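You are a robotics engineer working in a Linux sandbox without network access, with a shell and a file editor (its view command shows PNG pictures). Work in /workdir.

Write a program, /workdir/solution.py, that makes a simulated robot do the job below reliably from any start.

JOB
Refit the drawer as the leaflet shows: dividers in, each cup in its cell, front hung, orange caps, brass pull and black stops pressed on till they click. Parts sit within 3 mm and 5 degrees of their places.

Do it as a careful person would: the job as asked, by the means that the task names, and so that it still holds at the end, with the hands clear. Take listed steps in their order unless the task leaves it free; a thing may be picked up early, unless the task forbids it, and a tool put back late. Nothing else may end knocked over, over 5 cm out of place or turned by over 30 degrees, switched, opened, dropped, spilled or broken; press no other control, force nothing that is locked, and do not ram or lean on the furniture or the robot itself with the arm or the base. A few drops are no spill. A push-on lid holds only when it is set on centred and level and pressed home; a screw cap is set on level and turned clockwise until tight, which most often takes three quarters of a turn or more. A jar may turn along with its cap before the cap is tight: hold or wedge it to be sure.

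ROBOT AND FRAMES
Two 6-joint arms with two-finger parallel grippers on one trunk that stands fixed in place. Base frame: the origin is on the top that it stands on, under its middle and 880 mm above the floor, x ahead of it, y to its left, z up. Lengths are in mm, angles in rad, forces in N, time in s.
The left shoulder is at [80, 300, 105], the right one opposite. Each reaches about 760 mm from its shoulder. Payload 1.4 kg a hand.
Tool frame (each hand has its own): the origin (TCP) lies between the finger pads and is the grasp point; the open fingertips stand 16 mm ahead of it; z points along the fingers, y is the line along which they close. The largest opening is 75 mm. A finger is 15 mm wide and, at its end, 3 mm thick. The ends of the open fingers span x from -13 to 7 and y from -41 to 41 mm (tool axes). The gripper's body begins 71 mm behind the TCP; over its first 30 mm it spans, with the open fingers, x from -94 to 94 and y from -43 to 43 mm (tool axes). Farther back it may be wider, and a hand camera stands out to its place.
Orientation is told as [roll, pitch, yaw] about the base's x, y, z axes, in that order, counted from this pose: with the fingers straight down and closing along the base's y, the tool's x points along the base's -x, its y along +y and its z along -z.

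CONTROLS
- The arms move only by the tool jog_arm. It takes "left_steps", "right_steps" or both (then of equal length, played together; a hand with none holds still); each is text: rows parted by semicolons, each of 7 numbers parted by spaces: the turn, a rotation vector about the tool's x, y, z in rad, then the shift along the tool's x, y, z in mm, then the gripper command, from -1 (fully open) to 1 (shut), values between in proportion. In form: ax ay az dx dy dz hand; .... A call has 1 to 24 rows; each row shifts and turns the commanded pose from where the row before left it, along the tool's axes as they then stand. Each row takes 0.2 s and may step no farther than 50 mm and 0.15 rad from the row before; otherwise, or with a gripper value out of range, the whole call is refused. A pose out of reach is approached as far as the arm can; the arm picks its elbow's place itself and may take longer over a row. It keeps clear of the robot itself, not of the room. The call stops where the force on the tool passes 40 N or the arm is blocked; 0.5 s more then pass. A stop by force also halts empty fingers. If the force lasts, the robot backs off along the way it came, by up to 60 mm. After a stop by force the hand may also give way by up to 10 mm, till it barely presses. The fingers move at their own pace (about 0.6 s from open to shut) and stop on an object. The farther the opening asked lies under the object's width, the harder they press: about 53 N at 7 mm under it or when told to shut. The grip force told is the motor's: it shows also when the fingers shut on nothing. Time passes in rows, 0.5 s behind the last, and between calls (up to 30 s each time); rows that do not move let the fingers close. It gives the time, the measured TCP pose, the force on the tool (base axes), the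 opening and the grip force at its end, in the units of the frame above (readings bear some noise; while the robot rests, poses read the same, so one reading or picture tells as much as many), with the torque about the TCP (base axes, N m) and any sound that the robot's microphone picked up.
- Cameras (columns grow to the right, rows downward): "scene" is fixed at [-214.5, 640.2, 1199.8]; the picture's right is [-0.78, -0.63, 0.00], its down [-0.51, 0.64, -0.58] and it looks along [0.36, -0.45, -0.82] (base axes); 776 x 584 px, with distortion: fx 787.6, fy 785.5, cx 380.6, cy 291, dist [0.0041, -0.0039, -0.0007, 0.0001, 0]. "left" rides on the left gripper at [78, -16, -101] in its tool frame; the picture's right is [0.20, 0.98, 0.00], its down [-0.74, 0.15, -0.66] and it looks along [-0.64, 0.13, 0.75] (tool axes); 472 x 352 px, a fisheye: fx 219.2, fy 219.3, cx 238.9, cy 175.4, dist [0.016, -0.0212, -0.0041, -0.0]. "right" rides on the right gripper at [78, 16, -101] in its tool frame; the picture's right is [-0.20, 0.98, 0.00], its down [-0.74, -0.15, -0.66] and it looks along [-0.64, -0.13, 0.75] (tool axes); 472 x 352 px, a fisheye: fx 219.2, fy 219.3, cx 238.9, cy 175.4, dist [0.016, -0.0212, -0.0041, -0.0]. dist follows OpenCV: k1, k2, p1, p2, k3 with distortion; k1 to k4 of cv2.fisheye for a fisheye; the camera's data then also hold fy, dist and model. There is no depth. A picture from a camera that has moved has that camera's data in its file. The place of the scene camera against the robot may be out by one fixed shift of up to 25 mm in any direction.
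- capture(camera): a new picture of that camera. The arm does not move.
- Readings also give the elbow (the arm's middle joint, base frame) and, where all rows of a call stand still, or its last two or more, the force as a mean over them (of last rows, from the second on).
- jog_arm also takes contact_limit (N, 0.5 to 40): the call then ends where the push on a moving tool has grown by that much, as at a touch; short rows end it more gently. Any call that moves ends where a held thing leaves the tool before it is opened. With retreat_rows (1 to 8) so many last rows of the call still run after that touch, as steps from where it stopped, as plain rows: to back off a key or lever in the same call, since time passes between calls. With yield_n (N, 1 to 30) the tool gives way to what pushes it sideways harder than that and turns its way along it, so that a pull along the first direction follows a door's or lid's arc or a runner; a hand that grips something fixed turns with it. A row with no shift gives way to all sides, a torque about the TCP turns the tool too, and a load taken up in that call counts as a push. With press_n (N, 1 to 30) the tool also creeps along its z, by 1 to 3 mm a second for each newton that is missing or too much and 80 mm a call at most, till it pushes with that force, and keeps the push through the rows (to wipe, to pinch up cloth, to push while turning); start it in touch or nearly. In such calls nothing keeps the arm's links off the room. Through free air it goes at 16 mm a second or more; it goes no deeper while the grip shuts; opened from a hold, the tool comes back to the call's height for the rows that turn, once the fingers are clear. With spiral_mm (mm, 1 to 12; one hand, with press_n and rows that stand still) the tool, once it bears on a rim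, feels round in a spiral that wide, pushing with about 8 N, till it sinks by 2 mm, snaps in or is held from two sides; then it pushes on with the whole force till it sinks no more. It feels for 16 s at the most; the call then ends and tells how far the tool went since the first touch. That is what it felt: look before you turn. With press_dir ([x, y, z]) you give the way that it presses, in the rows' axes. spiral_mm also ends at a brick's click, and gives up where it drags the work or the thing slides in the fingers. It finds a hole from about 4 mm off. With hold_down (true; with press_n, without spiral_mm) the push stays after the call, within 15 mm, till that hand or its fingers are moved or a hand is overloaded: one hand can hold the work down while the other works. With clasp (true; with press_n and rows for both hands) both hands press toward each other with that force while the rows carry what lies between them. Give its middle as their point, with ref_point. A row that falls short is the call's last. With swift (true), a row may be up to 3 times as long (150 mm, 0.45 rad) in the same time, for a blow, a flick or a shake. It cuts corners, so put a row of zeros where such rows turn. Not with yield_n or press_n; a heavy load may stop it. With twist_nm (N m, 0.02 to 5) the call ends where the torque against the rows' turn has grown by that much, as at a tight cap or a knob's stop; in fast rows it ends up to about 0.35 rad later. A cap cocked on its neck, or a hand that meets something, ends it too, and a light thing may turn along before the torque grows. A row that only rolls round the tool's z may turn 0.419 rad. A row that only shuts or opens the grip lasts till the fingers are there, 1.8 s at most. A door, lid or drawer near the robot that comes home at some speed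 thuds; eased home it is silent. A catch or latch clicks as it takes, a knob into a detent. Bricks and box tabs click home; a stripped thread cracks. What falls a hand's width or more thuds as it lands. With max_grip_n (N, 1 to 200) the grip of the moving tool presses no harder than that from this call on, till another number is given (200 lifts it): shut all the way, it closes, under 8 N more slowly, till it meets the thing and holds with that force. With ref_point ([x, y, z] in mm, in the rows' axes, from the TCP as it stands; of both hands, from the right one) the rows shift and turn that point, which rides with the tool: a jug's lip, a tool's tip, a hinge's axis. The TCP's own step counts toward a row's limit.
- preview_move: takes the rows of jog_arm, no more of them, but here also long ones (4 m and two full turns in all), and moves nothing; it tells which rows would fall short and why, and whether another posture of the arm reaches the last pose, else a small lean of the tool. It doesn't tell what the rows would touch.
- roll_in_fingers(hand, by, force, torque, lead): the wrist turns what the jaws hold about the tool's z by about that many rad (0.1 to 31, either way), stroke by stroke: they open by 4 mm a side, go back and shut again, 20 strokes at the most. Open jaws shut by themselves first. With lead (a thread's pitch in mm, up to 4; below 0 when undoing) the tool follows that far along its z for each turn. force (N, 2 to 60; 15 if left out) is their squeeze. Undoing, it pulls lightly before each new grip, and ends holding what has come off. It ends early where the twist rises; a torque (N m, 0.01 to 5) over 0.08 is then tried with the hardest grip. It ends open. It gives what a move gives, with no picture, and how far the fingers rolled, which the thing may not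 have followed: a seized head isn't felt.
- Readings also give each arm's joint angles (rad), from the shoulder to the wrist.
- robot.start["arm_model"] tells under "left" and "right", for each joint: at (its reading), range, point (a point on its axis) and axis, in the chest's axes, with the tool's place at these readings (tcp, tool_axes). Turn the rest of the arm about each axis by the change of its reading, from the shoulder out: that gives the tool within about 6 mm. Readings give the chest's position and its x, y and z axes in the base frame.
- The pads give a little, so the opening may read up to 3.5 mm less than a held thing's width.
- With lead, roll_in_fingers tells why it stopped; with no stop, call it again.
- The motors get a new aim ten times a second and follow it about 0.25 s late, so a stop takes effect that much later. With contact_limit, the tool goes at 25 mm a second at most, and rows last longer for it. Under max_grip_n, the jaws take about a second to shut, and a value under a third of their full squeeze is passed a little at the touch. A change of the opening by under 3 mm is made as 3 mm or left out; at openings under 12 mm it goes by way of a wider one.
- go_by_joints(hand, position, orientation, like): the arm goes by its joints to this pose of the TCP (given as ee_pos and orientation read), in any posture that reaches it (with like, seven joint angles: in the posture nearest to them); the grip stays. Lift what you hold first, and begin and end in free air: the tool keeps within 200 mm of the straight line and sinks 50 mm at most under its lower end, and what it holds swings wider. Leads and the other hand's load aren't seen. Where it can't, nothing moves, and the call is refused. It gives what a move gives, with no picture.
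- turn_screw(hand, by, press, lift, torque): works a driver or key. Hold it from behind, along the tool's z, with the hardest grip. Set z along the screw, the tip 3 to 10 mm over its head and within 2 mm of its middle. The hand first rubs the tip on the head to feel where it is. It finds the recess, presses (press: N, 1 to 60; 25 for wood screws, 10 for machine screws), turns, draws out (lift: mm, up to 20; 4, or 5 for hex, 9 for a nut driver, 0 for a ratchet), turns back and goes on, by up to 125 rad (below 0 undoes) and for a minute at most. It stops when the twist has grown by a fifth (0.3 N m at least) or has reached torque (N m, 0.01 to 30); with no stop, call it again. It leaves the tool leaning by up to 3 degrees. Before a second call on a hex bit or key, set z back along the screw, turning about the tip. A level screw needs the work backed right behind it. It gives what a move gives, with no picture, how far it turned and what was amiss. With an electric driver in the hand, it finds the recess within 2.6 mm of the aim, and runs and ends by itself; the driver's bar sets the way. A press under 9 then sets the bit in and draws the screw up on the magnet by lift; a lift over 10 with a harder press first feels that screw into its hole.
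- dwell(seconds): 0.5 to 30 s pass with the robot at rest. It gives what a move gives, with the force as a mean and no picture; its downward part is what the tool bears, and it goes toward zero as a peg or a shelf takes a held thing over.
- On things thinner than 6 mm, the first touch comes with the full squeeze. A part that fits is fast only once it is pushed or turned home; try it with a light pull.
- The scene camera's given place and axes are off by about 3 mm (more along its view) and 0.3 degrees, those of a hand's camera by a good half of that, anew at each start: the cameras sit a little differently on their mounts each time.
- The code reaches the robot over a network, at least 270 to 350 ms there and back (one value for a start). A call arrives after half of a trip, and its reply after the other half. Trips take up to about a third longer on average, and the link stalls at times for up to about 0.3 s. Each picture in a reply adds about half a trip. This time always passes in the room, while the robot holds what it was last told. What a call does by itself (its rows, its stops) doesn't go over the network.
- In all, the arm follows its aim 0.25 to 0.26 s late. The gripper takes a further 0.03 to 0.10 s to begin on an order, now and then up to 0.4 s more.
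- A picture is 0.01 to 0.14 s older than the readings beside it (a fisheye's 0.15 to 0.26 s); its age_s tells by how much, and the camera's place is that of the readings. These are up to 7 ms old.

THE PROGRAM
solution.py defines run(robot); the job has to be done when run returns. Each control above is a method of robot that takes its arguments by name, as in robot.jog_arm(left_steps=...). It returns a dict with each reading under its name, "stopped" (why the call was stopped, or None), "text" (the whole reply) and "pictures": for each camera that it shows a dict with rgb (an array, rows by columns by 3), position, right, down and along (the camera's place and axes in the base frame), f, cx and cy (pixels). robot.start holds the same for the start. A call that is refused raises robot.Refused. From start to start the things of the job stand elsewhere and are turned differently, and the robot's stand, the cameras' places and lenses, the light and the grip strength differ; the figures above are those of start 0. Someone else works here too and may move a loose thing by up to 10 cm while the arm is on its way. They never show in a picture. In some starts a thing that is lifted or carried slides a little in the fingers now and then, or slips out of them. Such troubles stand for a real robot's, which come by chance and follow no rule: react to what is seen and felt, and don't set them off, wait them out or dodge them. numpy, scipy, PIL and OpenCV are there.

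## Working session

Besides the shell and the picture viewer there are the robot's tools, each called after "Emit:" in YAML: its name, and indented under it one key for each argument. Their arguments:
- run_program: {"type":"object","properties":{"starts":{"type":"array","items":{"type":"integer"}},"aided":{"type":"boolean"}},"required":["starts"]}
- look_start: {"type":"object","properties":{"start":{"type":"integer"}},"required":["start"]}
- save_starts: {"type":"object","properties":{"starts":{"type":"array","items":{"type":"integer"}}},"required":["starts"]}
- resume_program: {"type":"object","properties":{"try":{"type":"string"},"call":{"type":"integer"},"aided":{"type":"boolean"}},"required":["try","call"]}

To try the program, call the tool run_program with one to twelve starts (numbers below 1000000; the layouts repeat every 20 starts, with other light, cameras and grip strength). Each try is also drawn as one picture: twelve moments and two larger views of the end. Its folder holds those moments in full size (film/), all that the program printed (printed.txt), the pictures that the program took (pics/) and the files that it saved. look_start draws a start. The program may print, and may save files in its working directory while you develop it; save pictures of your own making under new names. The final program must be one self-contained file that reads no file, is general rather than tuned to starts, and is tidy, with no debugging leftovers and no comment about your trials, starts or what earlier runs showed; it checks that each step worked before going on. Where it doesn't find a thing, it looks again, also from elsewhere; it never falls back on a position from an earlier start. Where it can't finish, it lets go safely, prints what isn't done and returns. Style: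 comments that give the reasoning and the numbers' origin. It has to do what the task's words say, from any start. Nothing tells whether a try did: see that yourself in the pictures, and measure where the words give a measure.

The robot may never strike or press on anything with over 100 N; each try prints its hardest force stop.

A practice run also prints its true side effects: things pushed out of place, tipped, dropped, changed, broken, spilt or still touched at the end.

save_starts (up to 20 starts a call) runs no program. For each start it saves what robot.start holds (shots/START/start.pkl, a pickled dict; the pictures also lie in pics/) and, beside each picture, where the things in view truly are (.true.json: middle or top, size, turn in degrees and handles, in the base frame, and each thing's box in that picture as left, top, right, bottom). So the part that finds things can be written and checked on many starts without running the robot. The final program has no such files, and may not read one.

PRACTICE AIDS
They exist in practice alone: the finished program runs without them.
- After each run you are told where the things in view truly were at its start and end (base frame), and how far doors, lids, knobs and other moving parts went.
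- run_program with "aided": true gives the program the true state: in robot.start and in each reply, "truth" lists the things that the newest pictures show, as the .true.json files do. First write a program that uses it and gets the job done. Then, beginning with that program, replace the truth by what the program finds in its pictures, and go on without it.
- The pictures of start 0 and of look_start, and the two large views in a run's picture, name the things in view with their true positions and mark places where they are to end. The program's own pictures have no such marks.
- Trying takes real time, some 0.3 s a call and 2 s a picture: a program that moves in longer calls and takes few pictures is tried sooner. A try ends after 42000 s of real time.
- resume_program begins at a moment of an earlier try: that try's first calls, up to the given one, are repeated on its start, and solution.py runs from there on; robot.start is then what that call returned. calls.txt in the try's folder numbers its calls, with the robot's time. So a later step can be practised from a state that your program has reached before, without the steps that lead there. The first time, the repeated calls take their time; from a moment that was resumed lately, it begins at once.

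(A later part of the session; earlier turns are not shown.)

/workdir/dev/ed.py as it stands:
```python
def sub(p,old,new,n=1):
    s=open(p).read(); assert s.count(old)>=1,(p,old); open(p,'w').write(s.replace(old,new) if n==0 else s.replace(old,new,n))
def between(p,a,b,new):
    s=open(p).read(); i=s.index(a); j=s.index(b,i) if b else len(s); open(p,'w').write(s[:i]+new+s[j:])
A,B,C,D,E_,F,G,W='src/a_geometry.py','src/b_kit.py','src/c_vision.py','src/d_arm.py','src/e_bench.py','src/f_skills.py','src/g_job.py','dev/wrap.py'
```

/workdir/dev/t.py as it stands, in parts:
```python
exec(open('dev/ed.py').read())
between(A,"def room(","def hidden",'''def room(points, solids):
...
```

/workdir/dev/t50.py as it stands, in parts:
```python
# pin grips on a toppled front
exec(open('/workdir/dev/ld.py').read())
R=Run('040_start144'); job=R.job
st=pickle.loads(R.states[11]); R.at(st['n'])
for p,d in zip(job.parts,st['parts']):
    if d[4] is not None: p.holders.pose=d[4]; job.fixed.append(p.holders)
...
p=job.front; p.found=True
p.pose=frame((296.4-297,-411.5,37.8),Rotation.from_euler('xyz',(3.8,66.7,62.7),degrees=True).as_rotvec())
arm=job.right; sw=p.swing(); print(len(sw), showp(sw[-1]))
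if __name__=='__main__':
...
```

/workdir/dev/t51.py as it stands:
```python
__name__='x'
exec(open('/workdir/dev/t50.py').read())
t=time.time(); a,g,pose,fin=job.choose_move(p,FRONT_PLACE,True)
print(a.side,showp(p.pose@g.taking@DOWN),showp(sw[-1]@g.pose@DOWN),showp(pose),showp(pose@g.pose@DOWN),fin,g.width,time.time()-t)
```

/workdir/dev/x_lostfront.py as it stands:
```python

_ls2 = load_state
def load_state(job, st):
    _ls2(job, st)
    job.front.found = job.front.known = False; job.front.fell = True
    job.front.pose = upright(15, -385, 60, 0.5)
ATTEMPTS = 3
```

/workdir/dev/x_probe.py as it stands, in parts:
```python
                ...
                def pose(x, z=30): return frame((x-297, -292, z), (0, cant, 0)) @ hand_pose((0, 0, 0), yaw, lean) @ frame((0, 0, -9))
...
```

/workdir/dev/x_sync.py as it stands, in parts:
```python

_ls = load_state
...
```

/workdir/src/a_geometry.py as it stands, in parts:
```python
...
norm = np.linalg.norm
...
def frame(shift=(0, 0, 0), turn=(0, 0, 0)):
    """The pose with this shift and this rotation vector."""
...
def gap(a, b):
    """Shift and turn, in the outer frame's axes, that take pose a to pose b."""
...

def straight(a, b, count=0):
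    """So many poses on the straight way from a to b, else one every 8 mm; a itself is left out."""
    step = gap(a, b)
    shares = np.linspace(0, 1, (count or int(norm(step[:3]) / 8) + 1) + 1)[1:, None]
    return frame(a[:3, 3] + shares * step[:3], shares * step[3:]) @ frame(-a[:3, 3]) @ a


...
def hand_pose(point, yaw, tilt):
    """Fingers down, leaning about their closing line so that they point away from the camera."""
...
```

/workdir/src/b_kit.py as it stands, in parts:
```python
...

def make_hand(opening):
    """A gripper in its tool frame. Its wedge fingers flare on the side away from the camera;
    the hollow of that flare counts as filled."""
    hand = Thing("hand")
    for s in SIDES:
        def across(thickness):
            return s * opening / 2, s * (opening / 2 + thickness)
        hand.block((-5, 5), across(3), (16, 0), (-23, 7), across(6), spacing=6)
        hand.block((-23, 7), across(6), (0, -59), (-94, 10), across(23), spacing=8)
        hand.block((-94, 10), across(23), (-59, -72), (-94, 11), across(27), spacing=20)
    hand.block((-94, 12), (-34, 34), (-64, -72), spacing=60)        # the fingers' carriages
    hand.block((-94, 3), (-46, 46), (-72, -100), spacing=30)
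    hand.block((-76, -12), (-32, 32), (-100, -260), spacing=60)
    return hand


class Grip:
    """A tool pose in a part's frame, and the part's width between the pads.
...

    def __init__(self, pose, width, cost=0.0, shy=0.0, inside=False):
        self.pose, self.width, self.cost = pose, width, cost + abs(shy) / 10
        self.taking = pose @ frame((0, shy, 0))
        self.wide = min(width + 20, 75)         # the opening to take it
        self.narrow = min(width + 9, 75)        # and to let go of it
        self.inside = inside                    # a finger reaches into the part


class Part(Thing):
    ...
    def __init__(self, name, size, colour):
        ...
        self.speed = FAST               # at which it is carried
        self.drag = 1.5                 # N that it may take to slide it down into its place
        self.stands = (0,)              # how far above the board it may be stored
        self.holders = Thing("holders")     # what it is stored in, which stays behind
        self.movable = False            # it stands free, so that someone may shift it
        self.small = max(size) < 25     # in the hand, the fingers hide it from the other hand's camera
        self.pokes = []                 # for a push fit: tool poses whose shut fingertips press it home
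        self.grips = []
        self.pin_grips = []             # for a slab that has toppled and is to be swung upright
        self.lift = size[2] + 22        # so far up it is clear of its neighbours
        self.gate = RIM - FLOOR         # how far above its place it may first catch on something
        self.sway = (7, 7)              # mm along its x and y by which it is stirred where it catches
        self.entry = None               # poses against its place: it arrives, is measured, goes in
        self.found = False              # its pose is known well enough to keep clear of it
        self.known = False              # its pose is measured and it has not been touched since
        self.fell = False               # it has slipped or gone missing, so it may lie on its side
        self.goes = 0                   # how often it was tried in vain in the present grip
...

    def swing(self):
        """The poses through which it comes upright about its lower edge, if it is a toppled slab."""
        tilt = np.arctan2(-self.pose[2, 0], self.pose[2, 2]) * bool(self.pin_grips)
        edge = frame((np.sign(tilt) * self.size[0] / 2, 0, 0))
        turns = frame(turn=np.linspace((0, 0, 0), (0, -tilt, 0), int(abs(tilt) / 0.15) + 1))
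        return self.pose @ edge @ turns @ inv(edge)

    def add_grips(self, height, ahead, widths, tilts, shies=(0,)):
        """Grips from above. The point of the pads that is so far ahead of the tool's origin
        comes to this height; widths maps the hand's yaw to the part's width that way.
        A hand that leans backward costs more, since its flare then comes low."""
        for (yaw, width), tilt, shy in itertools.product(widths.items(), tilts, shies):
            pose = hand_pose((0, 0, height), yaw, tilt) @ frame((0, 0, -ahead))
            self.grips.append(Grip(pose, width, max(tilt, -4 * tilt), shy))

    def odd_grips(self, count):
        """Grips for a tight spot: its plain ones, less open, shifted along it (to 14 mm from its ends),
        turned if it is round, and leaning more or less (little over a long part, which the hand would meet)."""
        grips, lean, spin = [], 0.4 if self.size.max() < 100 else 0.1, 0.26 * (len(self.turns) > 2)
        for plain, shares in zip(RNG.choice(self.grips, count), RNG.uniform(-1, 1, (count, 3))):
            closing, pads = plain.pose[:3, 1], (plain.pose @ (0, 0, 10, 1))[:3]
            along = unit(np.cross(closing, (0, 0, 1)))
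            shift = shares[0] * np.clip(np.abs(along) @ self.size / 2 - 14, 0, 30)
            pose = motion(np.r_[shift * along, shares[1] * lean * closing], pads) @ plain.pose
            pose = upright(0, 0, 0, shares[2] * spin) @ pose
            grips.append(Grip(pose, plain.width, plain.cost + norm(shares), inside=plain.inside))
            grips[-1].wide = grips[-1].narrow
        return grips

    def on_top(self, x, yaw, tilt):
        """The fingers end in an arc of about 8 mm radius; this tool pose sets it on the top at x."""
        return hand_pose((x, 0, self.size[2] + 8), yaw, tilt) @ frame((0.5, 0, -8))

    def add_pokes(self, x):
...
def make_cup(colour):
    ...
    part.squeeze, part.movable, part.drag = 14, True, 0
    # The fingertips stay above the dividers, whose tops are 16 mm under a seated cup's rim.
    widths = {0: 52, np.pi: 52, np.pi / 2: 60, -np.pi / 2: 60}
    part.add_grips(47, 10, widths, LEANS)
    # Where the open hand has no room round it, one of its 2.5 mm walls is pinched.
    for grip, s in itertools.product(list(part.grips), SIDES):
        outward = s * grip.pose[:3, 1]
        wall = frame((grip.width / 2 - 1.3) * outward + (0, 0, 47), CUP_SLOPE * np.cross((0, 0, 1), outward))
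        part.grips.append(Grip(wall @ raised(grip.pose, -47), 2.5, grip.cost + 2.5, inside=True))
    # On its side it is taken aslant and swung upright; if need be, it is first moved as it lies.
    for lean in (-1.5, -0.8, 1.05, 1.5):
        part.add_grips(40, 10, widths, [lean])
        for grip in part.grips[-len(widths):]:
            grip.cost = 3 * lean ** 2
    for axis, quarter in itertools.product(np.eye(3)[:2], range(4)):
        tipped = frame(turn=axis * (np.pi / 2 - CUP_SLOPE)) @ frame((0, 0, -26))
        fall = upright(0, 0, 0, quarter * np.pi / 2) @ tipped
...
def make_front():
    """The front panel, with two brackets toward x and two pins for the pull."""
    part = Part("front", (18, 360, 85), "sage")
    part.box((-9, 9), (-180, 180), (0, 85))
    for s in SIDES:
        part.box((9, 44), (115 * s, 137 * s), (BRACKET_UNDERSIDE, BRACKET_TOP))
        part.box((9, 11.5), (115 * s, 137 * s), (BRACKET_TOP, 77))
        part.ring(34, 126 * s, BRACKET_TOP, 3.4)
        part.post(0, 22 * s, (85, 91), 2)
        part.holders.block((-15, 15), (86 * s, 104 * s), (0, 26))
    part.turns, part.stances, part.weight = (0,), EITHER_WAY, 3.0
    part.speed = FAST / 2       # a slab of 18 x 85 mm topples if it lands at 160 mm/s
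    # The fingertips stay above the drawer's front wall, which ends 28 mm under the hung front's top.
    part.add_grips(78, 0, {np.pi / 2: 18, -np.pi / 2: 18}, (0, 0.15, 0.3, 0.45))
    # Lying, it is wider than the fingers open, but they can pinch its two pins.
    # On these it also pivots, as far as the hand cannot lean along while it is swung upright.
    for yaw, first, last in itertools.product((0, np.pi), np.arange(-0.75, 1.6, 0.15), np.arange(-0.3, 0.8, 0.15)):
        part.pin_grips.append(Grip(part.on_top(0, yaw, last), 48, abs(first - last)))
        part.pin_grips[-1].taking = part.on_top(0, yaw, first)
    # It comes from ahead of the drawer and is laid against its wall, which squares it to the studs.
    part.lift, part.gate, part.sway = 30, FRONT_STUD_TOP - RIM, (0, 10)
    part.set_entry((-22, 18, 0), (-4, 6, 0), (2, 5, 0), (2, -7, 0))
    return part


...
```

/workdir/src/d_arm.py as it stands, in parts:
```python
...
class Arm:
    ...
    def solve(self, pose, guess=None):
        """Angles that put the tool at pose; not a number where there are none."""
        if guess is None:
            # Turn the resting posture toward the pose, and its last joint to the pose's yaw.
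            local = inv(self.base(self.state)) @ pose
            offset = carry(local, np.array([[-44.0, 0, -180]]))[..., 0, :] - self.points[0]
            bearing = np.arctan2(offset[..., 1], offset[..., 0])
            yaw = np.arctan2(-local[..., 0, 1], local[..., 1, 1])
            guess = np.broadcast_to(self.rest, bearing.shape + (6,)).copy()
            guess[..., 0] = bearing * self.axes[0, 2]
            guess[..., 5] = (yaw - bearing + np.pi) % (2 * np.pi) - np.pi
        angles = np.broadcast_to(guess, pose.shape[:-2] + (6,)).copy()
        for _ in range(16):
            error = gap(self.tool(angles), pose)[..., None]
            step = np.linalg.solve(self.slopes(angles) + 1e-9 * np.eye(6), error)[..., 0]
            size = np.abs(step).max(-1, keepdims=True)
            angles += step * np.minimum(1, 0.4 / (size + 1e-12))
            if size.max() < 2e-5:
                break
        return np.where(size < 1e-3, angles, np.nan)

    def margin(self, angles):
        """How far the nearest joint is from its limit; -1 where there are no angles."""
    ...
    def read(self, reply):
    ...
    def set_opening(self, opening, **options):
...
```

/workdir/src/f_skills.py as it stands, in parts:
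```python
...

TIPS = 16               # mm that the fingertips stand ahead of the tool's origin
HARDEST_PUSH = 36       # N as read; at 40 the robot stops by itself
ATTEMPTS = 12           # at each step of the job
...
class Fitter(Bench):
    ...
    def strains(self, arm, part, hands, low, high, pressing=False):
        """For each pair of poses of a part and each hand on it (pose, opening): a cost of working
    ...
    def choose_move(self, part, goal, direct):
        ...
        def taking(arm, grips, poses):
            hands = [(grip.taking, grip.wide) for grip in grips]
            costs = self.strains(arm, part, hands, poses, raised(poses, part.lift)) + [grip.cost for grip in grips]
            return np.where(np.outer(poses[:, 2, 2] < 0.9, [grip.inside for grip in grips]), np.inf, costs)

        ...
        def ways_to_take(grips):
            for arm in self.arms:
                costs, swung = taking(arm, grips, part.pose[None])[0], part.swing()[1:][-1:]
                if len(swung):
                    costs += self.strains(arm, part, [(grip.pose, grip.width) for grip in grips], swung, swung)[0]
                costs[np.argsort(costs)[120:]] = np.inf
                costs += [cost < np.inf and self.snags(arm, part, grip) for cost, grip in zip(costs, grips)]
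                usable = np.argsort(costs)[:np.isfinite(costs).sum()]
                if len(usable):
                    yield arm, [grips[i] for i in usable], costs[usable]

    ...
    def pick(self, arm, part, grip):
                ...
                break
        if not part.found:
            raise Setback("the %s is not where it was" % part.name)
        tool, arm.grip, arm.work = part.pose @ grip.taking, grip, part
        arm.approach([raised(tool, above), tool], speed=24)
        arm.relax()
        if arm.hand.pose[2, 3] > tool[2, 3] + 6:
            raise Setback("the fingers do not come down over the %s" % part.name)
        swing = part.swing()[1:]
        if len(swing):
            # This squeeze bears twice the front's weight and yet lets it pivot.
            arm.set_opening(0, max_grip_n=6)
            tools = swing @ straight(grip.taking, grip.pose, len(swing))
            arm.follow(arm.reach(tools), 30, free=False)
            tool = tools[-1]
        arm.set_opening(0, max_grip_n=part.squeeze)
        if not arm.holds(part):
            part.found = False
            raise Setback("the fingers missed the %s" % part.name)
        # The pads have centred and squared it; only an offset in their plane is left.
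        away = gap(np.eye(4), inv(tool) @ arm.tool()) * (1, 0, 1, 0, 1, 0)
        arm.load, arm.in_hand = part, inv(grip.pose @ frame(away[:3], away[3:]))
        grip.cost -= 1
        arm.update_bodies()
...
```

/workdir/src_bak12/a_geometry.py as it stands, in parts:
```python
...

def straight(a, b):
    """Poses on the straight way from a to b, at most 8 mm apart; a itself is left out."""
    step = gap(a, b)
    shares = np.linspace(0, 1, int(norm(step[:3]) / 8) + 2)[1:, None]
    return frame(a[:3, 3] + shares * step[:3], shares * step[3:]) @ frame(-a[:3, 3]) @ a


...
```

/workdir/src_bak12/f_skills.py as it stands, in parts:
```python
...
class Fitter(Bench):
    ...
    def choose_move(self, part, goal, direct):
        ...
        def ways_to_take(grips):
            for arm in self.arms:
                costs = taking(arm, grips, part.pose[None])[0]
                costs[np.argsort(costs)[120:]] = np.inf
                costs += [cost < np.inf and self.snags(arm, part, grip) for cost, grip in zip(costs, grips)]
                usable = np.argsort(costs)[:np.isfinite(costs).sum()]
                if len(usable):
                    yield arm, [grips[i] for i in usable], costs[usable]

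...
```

```bash
cd /workdir; grep -v "look\|route" runs/042_start144/out.txt | cut -c1-190 | head -50; cat dev/tr.py; python3 dev/tr.py 042_start144 front 0 9999 | cut -c1-200 | head -30
```

```text
[529 1125s] === STEP 11 real 5
[529 1125s] FIND front
[530 1126s]  opening r 0 -> 0.0
[541 1140s]   DETECT front None
[541 1140s]  DETECT toppled True [ 296.5 -411.5   37.8] [ 3.9 67.  62.9]
[542 1140s] grip right front pick [ 340.9 -339.2   82.1] [ 1.5 -1.7 59.2] w 48 place [ 306.  -359.5  116.5] [ -0.  -17.2 -22.2] RELAY
[542 1140s] PICK front
[543 1173s]  opening r 68 -> 67.7
[547 1180s]  search front 1 fit 0.59 moved [-0.16  0.28 -0.18 -2.18  0.23  1.91] at [ 296.3 -411.3   37.7] [ 3.8 67.1 62.9]
[550 1189s]  opening r 0 -> 47.9
[551 1192s]     <jog_arm> stopped in row 9 (right hand): the held thing left the tool; the commanded pose is now the measured one stopped in row 9 (right hand): the held thing left the tool;
[551 1192s] SETBACK the right arm stopped: stopped in row 9 (right hand): the held thing left the tool; the commanded pose is now the measured one
[552 1194s] opening r 37.2 -> 37.4
[557 1202s] grip right front pick [ 341.2 -337.7   81.8] [ 1.5  7.  59.6] w 48 place [ 314.1 -359.4  116.5] [  0.  -17.2 -23.7] RELAY
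[557 1202s] PICK front
[558 1221s]  opening r 68 -> 68.3
[562 1228s]  search front 1 fit 0.31 moved [  2.82  -0.99   0.1    0.58   5.44 -28.79] at [ 299.1 -412.3   37.8] [ 4.6 67.2 61.9]
[565 1240s]  opening r 0 -> 0.0
[567 1247s]  follow r push 0 err [5 1 2 5 8 5] xyz [-1.8  0.8 -0.8 -3.1 12.8 -0.1] z 129.1 Fz 1
[568 1249s]  opening r 0 -> 0.0
[568 1249s] SETBACK the fingers missed the front
[571 1256s] FIND front
[572 1258s]  opening r 0 -> 0.0
[583 1273s]   DETECT front None
[583 1273s]  DETECT toppled True [ 300.  -410.    31.4] [ 7.8 56.4 65.2]
[584 1273s] grip right front pick [ 342.5 -348.7   89.6] [  4.6 -20.6  57. ] w 48 place [ 309.6 -362.3  116.5] [ -0.  -17.2 -24.9] RELAY
[584 1273s] PICK front
[585 1305s]  opening r 68 -> 68.0
[589 1312s]  search front 1 fit 0.59 moved [-0.43  1.28 -0.31 -1.29 -8.38 -3.61] at [ 299.6 -408.7   31.1] [ 7.  56.3 64.2]
[592 1322s]  opening r 0 -> 47.9
[593 1326s]     <jog_arm> stopped in row 12 (right hand): the held thing left the tool; the commanded pose is now the measured one stopped in row 12 (right hand): the held thing left the too
[593 1326s] SETBACK the right arm stopped: stopped in row 12 (right hand): the held thing left the tool; the commanded pose is now the measured one
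[593 1326s] Traceback (most recent call last):
  File "solution.py", line 2253, in run
    states[i] = pickle.dumps(save_state(job)); say('=== STEP', i, 'real %.0f' % (time.time() - t0)); job.persist(*step)
                                                                                                     ~~~~~~~~~~~^^^^^^^
  File "solution.py", line 2025, in persist
    raise Setback("one step failed %d times" % ATTEMPTS)
<run_path>.Setback: one step failed 3 times

[593 1326s] END real 406
# tr.py RUN word from to: truth of a thing over time
import sys,pickle,glob
d=pickle.load(open(glob.glob('runs/%s*'%sys.argv[1])[0]+'/log.pkl','rb')); last=None
for e in d['log']:
    if 'r' in e and e['r'].get('truth') and int(sys.argv[3])<=e['n']<=int(sys.argv[4]):
        for t in e['r']['truth']:
            if sys.argv[2] in t['name']:
                s={k:v for k,v in t.items() if k not in('box','name')}
                if s!=last: print(e['n'],s)
                last=s
0 {'centre': [321.0, -370.0, 39.0], 'size': [360.0, 53.0, 92.0], 'yaw': -31.0, 'tilt': 67, 'foot_top_z': [-8.0, 86.0]}
550 {'centre': [323.0, -371.0, 39.0], 'size': [360.0, 53.0, 92.0], 'yaw': -31.0, 'tilt': 66, 'foot_top_z': [-8.0, 86.0]}
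551 {'centre': [325.0, -370.0, 41.0], 'size': [360.0, 53.0, 92.0], 'yaw': -31.0, 'tilt': 57, 'foot_top_z': [-19.0, 101.0]}
563 {'centre': [325.0, -370.0, 41.0], 'size': [360.0, 53.0, 92.0], 'yaw': -31.0, 'tilt': 57, 'foot_top_z': [-18.0, 100.0]}
566 {'centre': [326.0, -370.0, 41.0], 'size': [360.0, 53.0, 92.0], 'yaw': -31.0, 'tilt': 56, 'foot_top_z': [-20.0, 102.0]}
590 {'centre': [326.0, -370.0, 41.0], 'size': [360.0, 53.0, 92.0], 'yaw': -31.0, 'tilt': 56, 'foot_top_z': [-19.0, 101.0]}
593 {'centre': [316.0, -387.0, 65.0], 'size': [360.0, 53.0, 92.0], 'yaw': -31.0, 'tilt': 9, 'foot_top_z': [3.0, 127.0]}
```

```bash
cd /workdir; ls runs/042_start144/pics | tr '\n' ' '; ls runs/042_start144/film
```

```text
604_left.json 604_left.png 605_right.json 605_right.png 611_right.json 611_right.png 614_right.json 614_right.png 617_right.json 617_right.png 626_right.json 626_right.png 641_right.json 641_right.png 655_right.json 655_right.png 658_right.json 658_right.png 661_right.json 661_right.png 670_right.json 670_right.png 00_1116s.png
01_1116s.png
02_1177s.png
03_1177s.png
04_1177s.png
05_1240s.png
06_1240s.png
07_1309s.png
08_1309s.png
09_1309s.png
10_1326s.png
11_1326s.png
```

View /workdir/runs/042_start144/film.png

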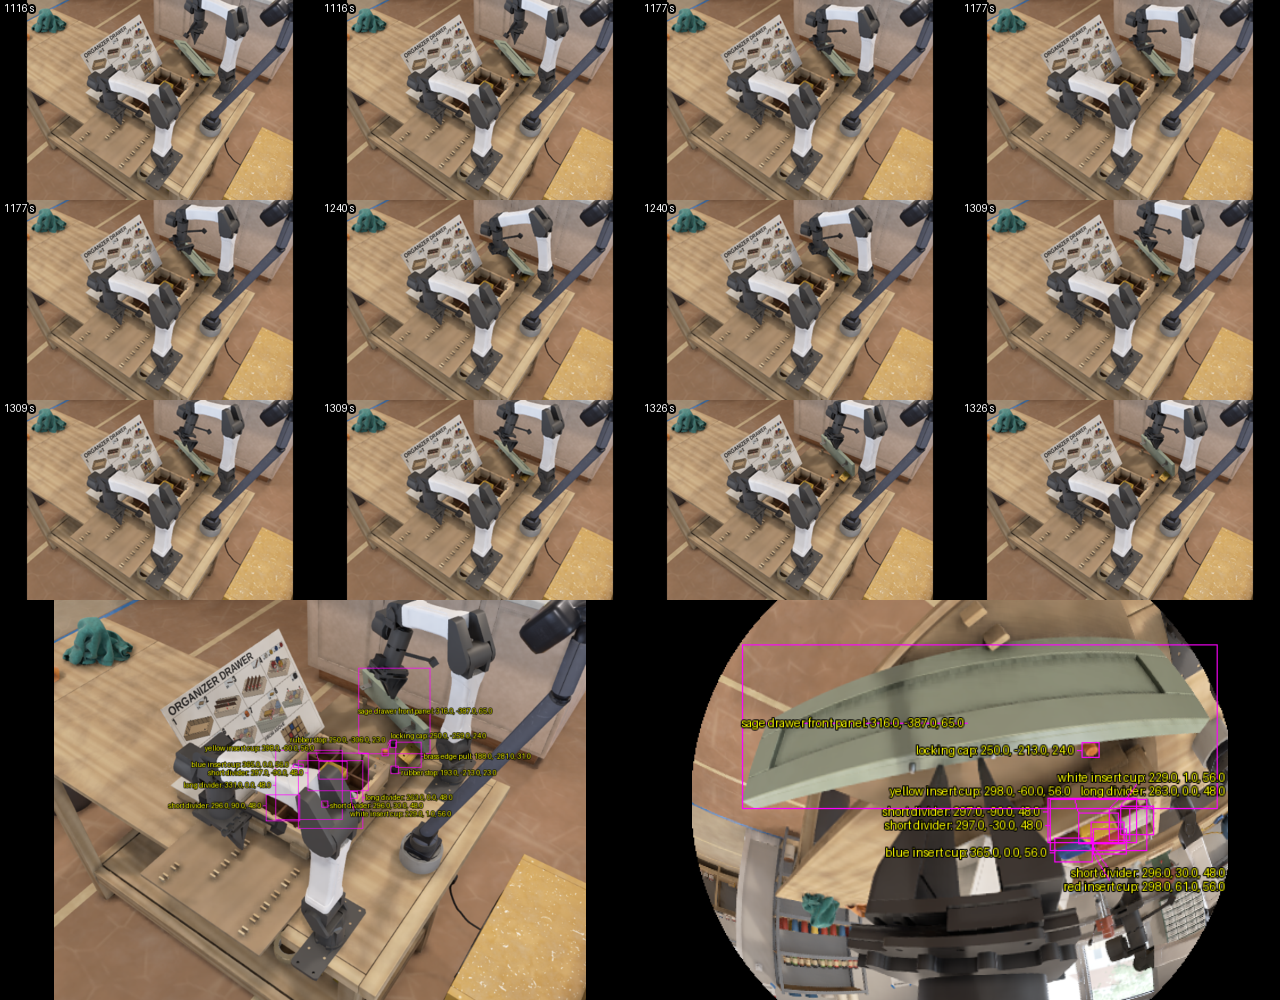

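```bash
cd /workdir; cat > dev/t52.py <<'E'
__name__='x'
exec(open('/workdir/dev/t50.py').read())
print(arm.limits, arm.rest, arm.axes, arm.points)
for t in (0.9,1.05,1.2,1.35):
    T=sw@p.on_top(0,0,t); q=arm.solve(T[0]); out=[]
    for x in T: q=arm.solve(x,q); out.append(float(np.round(arm.margin(q),2)))
    print(t,out,np.round(q,2),np.round(arm.solve(T[-1]),2))
E
OMP_NUM_THREADS=1 python3 dev/t52.py
```

```text
8 [ 293.4 -416.1   29.5] [ 1.5  0.  59.2]
[[-2.58 -1.54  0.03 -1.54  0.03 -2.06]
 [ 3.02  2.06  3.05  1.54  3.11  2.06]] [0.01 0.44 1.29 1.43 1.56 0.01] [[ 0.    0.    1.  ]
 [-0.01  1.    0.  ]
 [-0.01  1.    0.  ]
 [-0.01  1.    0.  ]
 [-1.   -0.01  0.01]
 [-0.01  0.01 -1.  ]] [[  60.1 -299.9   64.2]
 [  80.1 -299.7  105.1]
 [ 191.8 -298.6  344.4]
 [ 443.  -296.3  366.4]
 [ 482.  -295.9  292.1]
 [ 442.2 -295.9  257.1]]
0.9 [0.16, 0.2, 0.22, 0.22, 0.2, 0.14, 0.05, -0.09] [-0.82  0.19  1.75  1.62  0.74 -1.94] [-0.82  0.19  1.75  1.62  0.74  4.34]
1.05 [0.24, 0.26, 0.26, 0.25, 0.2, 0.11, -0.02, -0.2] [-0.89  0.27  1.74  1.74  0.64 -2.13] [-0.89  0.27  1.74  1.74  0.64  4.16]
1.2 [0.3, 0.31, 0.3, 0.26, 0.18, 0.05, -0.13, -0.35] [-0.94  0.37  1.74  1.88  0.56 -2.35] [-0.94  0.37  1.74  1.88  0.56  3.93]
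1.35 [0.36, 0.35, 0.32, 0.25, 0.13, -0.04, -0.27, -0.55] [-0.98  0.49  1.74  2.06  0.51 -2.61] [-0.98  0.49  1.74  2.06  0.51  3.67]
```

```bash
cd /workdir; python3 - <<'E'
exec(open('dev/ed.py').read())
sub(D, "guess[..., 5] = (yaw - bearing + np.pi) % (2 * np.pi) - np.pi", "guess[..., 5] = yaw - bearing")
sub(D, '''        return np.where(size < 1e-3, angles, np.nan)
''', '''        angles[..., 5] = (angles[..., 5] + np.pi) % (2 * np.pi) - np.pi
        return np.where(size < 1e-3, angles, np.nan)
''')
between(B, "    # On these it also pivots,", "    # It comes from ahead", '''    # Where the hand cannot lean along as it is swung upright, its top rolls on the fingers' ends.
    for yaw, first, last in itertools.product((0, np.pi), np.arange(-0.75, 1.6, 0.15), np.arange(-0.3, 1, 0.15)):
        rolled = TIP_RADIUS * (first - last) * np.cos(yaw)
        part.pin_grips.append(Grip(part.on_top(rolled / 2, yaw, last), 48, 3 * abs(first - last)))
        part.pin_grips[-1].taking = part.on_top(-rolled / 2, yaw, first)
''')
sub(B, '''        """The fingers end in an arc of about 8 mm radius; this tool pose sets it on the top at x."""
        return hand_pose((x, 0, self.size[2] + 8), yaw, tilt) @ frame((0.5, 0, -8))
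''', '''        """The tool pose that sets the fingers' ends on its top at x."""
        return hand_pose((x, 0, self.size[2] + TIP_RADIUS), yaw, tilt) @ frame((0.5, 0, TIP_RADIUS - TIPS))
''')
sub(B, '''def make_hand(opening):''', '''TIPS, TIP_RADIUS = 16, 8     # the fingers end so far ahead of the tool's origin, in an arc of this radius


def make_hand(opening):''')
sub(F, "TIPS = 16               # mm that the fingertips stand ahead of the tool's origin\n", "")
E
OMP_NUM_THREADS=1 python3 dev/t51.py;  python3 mk.py dev '(11,)' 040_start144 11 -xdev/x_sync.py -xdev/x_lostfront.py
```

```text
8 [ 293.4 -416.1   29.5] [ 1.5  0.  59.2]
right [ 340.9 -339.2   84.7] [ 1.5  6.6 59.4] [ 294.9 -418.7  129.5] [  1.7 -25.8  58.5] [ 319.1 -365.5   16. ] [  0.    0.  -20.5] [ 317.7 -365.   116. ] [  0.  -25.8 -20.5] False 48 30.06160879135132
resume at call 527
```

Emit:
resume_program:
  try: "040_start144"
  call: 547
  aided: true

```text
start 144: the program ran to its end; ended at 1303 s after 60 calls; force stops 0; side effects: none; picture: runs/043_start144/film.png
truly, at the start (base frame, mm): long divider middle [330.0, 408.0, 34.0], turned 0.0 degrees; long divider middle [330.0, 371.0, 34.0], turned 0.0 degrees; short divider middle [285.0, 334.0, 34.0], turned 0.0 degrees; short divider middle [285.0, 297.0, 34.0], turned 0.0 degrees; short divider middle [285.0, 260.0, 34.0], turned 0.0 degrees; short divider middle [285.0, 223.0, 34.0], turned 0.0 degrees; sage drawer front panel middle [340.0, -393.0, 62.0], turned 0.0 degrees; red insert cup middle [315.0, -309.0, 42.0], turned -90.0 degrees; blue insert cup middle [315.0, -227.0, 42.0], turned -90.0 degrees; yellow insert cup middle [407.0, -244.0, 42.0], turned -90.0 degrees; white insert cup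 middle [395.0, -315.0, 42.0], turned -99.0 degrees; brass edge pull middle [183.0, -292.0, 30.0], turned -90.0 degrees; locking cap middle [250.0, -213.0, 24.0], turned -90.0 degrees; rubber stop middle [250.0, -306.0, 23.0], turned -90.0 degrees; locking cap middle [250.0, -259.0, 24.0], turned -90.0 degrees; rubber stop middle [193.0, -213.0, 23.0], turned -90.0 degrees
truly, at the end (base frame, mm): long divider middle [263.0, 0.0, 48.0], turned -90.0 degrees; long divider middle [331.0, 0.0, 48.0], turned -90.0 degrees; short divider middle [296.0, 90.0, 48.0], turned 0.0 degrees; short divider middle [297.0, -30.0, 48.0], turned 0.0 degrees; short divider middle [297.0, -90.0, 48.0], turned 0.0 degrees; short divider middle [296.0, 30.0, 48.0], turned 0.0 degrees; sage drawer front panel middle [319.0, -365.0, 45.0], turned -26.0 degrees; red insert cup middle [298.0, 61.0, 56.0], turned -90.0 degrees; blue insert cup middle [365.0, 0.0, 56.0], turned -90.0 degrees; yellow insert cup middle [298.0, -60.0, 56.0], turned -90.0 degrees; white insert cup middle [229.0, 1.0, 56.0], turned -91.0 degrees; brass edge pull middle [189.0, -279.0, 30.0], turned -96.0 degrees; rubber stop middle [250.0, -306.0, 23.0], turned -90.0 degrees; locking cap middle [250.0, -259.0, 24.0], turned -90.0 degrees; rubber stop middle [193.0, -213.0, 23.0], turned -90.0 degrees; maple drawer carcass middle [297.0, 0.0, 62.0], turned -90.0 degrees
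['arm_model', 'chest axes', 'chest position'] True
Setback: the right arm stopped: stopped in row 17 (right hand): the held thing left the tool; the commanded pose is now the measured one.
Setback: the front is not where it was.
Setback: the right arm is held up.
step 11 <run_path>.Setback: one step failed 3 times
```

```bash
cd /workdir; grep -v "look" runs/043_start144/out.txt | cut -c1-170 | sed -n 8,60p;  python3 dev/tr.py 043_start144 front 0 9999 | cut -c1-200 | head -30
```

```text
[541 1140s]   DETECT front None
[541 1140s]  DETECT toppled True [ 296.5 -411.5   37.8] [ 3.8 67.  62.8]
[542 1140s] grip right front pick [ 341.1 -339.    84.3] [ 1.5  6.9 59.5] w 48 place [ 307.2 -359.9  116. ] [ -0.  -25.8 -22.2] RELAY
[542 1140s] PICK front
[543 1172s]  opening r 68 -> 67.7
[544 1172s]  route r to [ 341.1 -339.   120. ] [ 1.5  6.9 59.5] ok
[547 1179s]  search front 1 fit 0.57 moved [-0.03  0.21  0.3  -3.05 -0.01  1.68] at [ 296.5 -411.3   38.1] [ 3.6 67.1 62.7]
[550 1189s]  opening r 0 -> 47.9
[551 1193s]     <jog_arm> stopped in row 17 (right hand): the held thing left the tool; the commanded pose is now the measured one stopped in row 17 (right hand): the hel
[551 1193s] SETBACK the right arm stopped: stopped in row 17 (right hand): the held thing left the tool; the commanded pose is now the measured one
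[552 1195s] opening r 39.9 -> 40.1
[554 1198s] route r to [ 294.  -300.7  159.7] [-0.1 -5.7  0.3] ok
[557 1203s] grip right front pick [ 340.2 -339.8   84.9] [ 1.4 -1.6 59.3] w 48 place [ 315.9 -360.2  116. ] [  0.  -25.8 -23.7] RELAY
[557 1203s] PICK front
[558 1227s]  opening r 68 -> 68.0
[559 1227s]  route r to [ 340.2 -339.8  119.8] [ 1.4 -1.6 59.3] ok
[562 1233s]  search front 1 fit 0.10 moved [-1.08 -2.19  0.24  4.4  -1.36 -2.14] at [ 295.4 -413.5   38.3] [ 3.7 66.9 62.7]
[562 1233s] SETBACK the front is not where it was
[564 1237s] route r to [ 294.  -300.8  159.7] [-0.1 -5.7  0.3] ok
[565 1241s] FIND front
[566 1243s]  opening r 0 -> 0.0
[567 1243s]  route r to [ 295.3 -307.1  146.3] [ 0.  -1.  14.6] ok
[570 1246s]  route r to [ 263.1 -241.8  173.5] [  0.  -10.3   5.6] ok
[573 1250s]  route r to [ 270.5 -271.8  152.5] [-0.  -9.6 17.8] ok
[576 1254s]  route r to [ 293.7 -300.8  159.7] [-0.1 -5.7  0.2] ok
[577 1257s]   DETECT front None
[577 1257s]  DETECT toppled True [ 299.3 -403.7   24. ] [ 1.5 42.4 65.1]
[578 1257s] grip right front pick [ 323.2 -356.8   81.7] [-43.5 -11.6 -14.1] w 18 place [ 316.3 -367.9   94. ] [  0.  -17.2 -94.6] RELAY
[578 1257s] PICK front
[579 1290s]  opening r 38 -> 38.1
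[580 1290s]  route r to [ 323.2 -356.8  132.3] [-43.5 -11.6 -14.1] ok
[583 1296s]  search front 1 fit 0.46 moved [-1.83 -0.06  0.55 -2.71  2.4  -2.18] at [ 297.5 -403.7   24.6] [ 1.5 42.6 65.1]
[585 1303s] SETBACK the right arm is held up
[585 1303s] Traceback (most recent call last):
  File "solution.py", line 2257, in run
    states[i] = pickle.dumps(save_state(job)); say('=== STEP', i, 'real %.0f' % (time.time() - t0)); job.persist(*step)
                                                                                                     ~~~~~~~~~~~^^^^^^^
  File "solution.py", line 2029, in persist
    raise Setback("one step failed %d times" % ATTEMPTS)
<run_path>.Setback: one step failed 3 times

[585 1303s] END real 375
0 {'centre': [321.0, -370.0, 39.0], 'size': [360.0, 53.0, 92.0], 'yaw': -31.0, 'tilt': 67, 'foot_top_z': [-8.0, 86.0]}
550 {'centre': [323.0, -371.0, 39.0], 'size': [360.0, 53.0, 92.0], 'yaw': -31.0, 'tilt': 66, 'foot_top_z': [-8.0, 86.0]}
551 {'centre': [319.0, -365.0, 45.0], 'size': [360.0, 53.0, 92.0], 'yaw': -26.0, 'tilt': 43, 'foot_top_z': [-10.0, 99.0]}
```

```bash
cd /workdir; python3 - <<'E'
exec(open('dev/ed.py').read())
sub(A, '''def straight(a, b, count=0):
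    """So many poses on the straight way from a to b, else one every 8 mm; a itself is left out."""
    step = gap(a, b)
    shares = np.linspace(0, 1, (count or int(norm(step[:3]) / 8) + 1) + 1)[1:, None]
''','''def straight(a, b):
    """Poses on the straight way from a to b, at most 8 mm apart; a itself is left out."""
    step = gap(a, b)
    shares = np.linspace(0, 1, int(norm(step[:3]) / 8) + 2)[1:, None]
''')
between(B, '    def swing(self):', '    def add_grips(', '')
between(B, "    # Lying, it is wider than", "    # It comes from ahead", '''    for grip in part.grips:
        grip.level = True
    # Toppled, it is wider than the fingers open, but they can pinch its two pins.
    part.pin_grips = [Grip(part.on_top(0, yaw, tilt), 48, (tilt - 0.4) ** 2)
                      for yaw in (0, np.pi) for tilt in np.arange(-0.75, 1.6, 0.1)]
''')
sub(B, "inside=False):", "level=False):")
sub(B, "self.inside = inside                    # a finger reaches into the part", "self.level = level                      # it serves only while the part stands upright")
sub(B, "inside=plain.inside", "level=plain.level")
sub(B, "inside=True", "level=True")
sub(F, "grip.inside", "grip.level")
sub(B, "# for a slab that has toppled and is to be swung upright", "# for a slab that has toppled")
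sub(F, '''                costs, swung = taking(arm, grips, part.pose[None])[0], part.swing()[1:][-1:]
                if len(swung):
                    costs += self.strains(arm, part, [(grip.pose, grip.width) for grip in grips], swung, swung)[0]
''', '''                costs = taking(arm, grips, part.pose[None])[0]
''')
between(F, "        swing = part.swing()[1:]", "        arm.set_opening(0, max_grip_n=part.squeeze)", "")
E
sed -i 's/; sw=p.swing(); print(len(sw), showp(sw\[-1\]))//' dev/t50.py; sed -i 's/showp(sw\[-1\]@g.pose@DOWN),//' dev/t51.py
grep -n "inside\|swing" src/*.py | cut -c1-140
OMP_NUM_THREADS=1 python3 dev/t51.py;  python3 mk.py dev '(11,)' 040_start144 11 -xdev/x_sync.py -xdev/x_lostfront.py
```

```text
src/a_geometry.py:151:        half = 0.7 * radius                         # a square inside the circle
src/b_kit.py:18:LIT = np.array([0.75, 0.75, 1.15])      # a cup's outside is so much paler and brighter than its inside
src/b_kit.py:28:    """200 x 300 inside; 8 mm walls lined with 4 mm plates, whose 6.6 mm gaps are the grooves."""
src/b_kit.py:134:        self.dyed = np.zeros((0, 3))    # points just inside its outline, if its hue is unlike the wood's
src/c_vision.py:28:        """The pixels that show the room: inside the image circle and beside the own hand."""
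src/e_bench.py:25:    inside = np.max([np.minimum(x + 122, 175 - np.abs(y)), np.minimum(x - 124, 200 - np.abs(y)),
src/e_bench.py:27:    return (steps * (np.clip(1 + inside / 30, 0, 1) + z / 300)).sum(-1)
src/f_skills.py:142:        # A long part is hard to swing round.
right [ 341.4 -338.3   82.5] [ 1.5  6.6 59.4] [ 351.2 -382.8   16. ] [  0.    0.  -38.5] [ 345.5 -378.3  112.5] [ -0.  -60.2 -38.5] False 48 11.785239219665527
resume at call 527
```

Emit:
resume_program:
  try: "040_start144"
  call: 547
  aided: true

```text
start 144: the program ran to its end; ended at 1384 s after 102 calls; force stops 0; side effects: none; picture: runs/044_start144/film.png
truly, at the start (base frame, mm): long divider middle [330.0, 408.0, 34.0], turned 0.0 degrees; long divider middle [330.0, 371.0, 34.0], turned 0.0 degrees; short divider middle [285.0, 334.0, 34.0], turned 0.0 degrees; short divider middle [285.0, 297.0, 34.0], turned 0.0 degrees; short divider middle [285.0, 260.0, 34.0], turned 0.0 degrees; short divider middle [285.0, 223.0, 34.0], turned 0.0 degrees; sage drawer front panel middle [340.0, -393.0, 62.0], turned 0.0 degrees; red insert cup middle [315.0, -309.0, 42.0], turned -90.0 degrees; blue insert cup middle [315.0, -227.0, 42.0], turned -90.0 degrees; yellow insert cup middle [407.0, -244.0, 42.0], turned -90.0 degrees; white insert cup middle [395.0, -315.0, 42.0], turned -99.0 degrees; brass edge pull middle [183.0, -292.0, 30.0], turned -90.0 degrees; locking cap middle [250.0, -213.0, 24.0], turned -90.0 degrees; rubber stop middle [250.0, -306.0, 23.0], turned -90.0 degrees; locking cap middle [250.0, -259.0, 24.0], turned -90.0 degrees; rubber stop middle [193.0, -213.0, 23.0], turned -90.0 degrees
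truly, at the end (base frame, mm): long divider middle [263.0, 0.0, 48.0], turned -90.0 degrees; long divider middle [331.0, 0.0, 48.0], turned -90.0 degrees; short divider middle [297.0, 90.0, 48.0], turned 0.0 degrees; short divider middle [297.0, -30.0, 48.0], turned 0.0 degrees; short divider middle [297.0, -90.0, 48.0], turned 0.0 degrees; short divider middle [297.0, 30.0, 48.0], turned 0.0 degrees; sage drawer front panel middle [193.0, -1.0, 74.0], turned -90.0 degrees; red insert cup middle [298.0, 61.0, 56.0], turned -90.0 degrees; blue insert cup middle [366.0, 0.0, 56.0], turned -90.0 degrees; yellow insert cup middle [298.0, -60.0, 56.0], turned -90.0 degrees; white insert cup middle [229.0, 1.0, 56.0], turned -91.0 degrees; brass edge pull middle [185.0, -287.0, 30.0], turned -91.0 degrees; rubber stop middle [250.0, -306.0, 23.0], turned -90.0 degrees; locking cap middle [250.0, -259.0, 24.0], turned -90.0 degrees; maple drawer carcass middle [297.0, 0.0, 62.0], turned -90.0 degrees; drawer work board middle [385.0, 0.0, 31.0], turned -90.0 degrees
['arm_model', 'chest axes', 'chest position'] True
Setback: the fingers missed the front.
```

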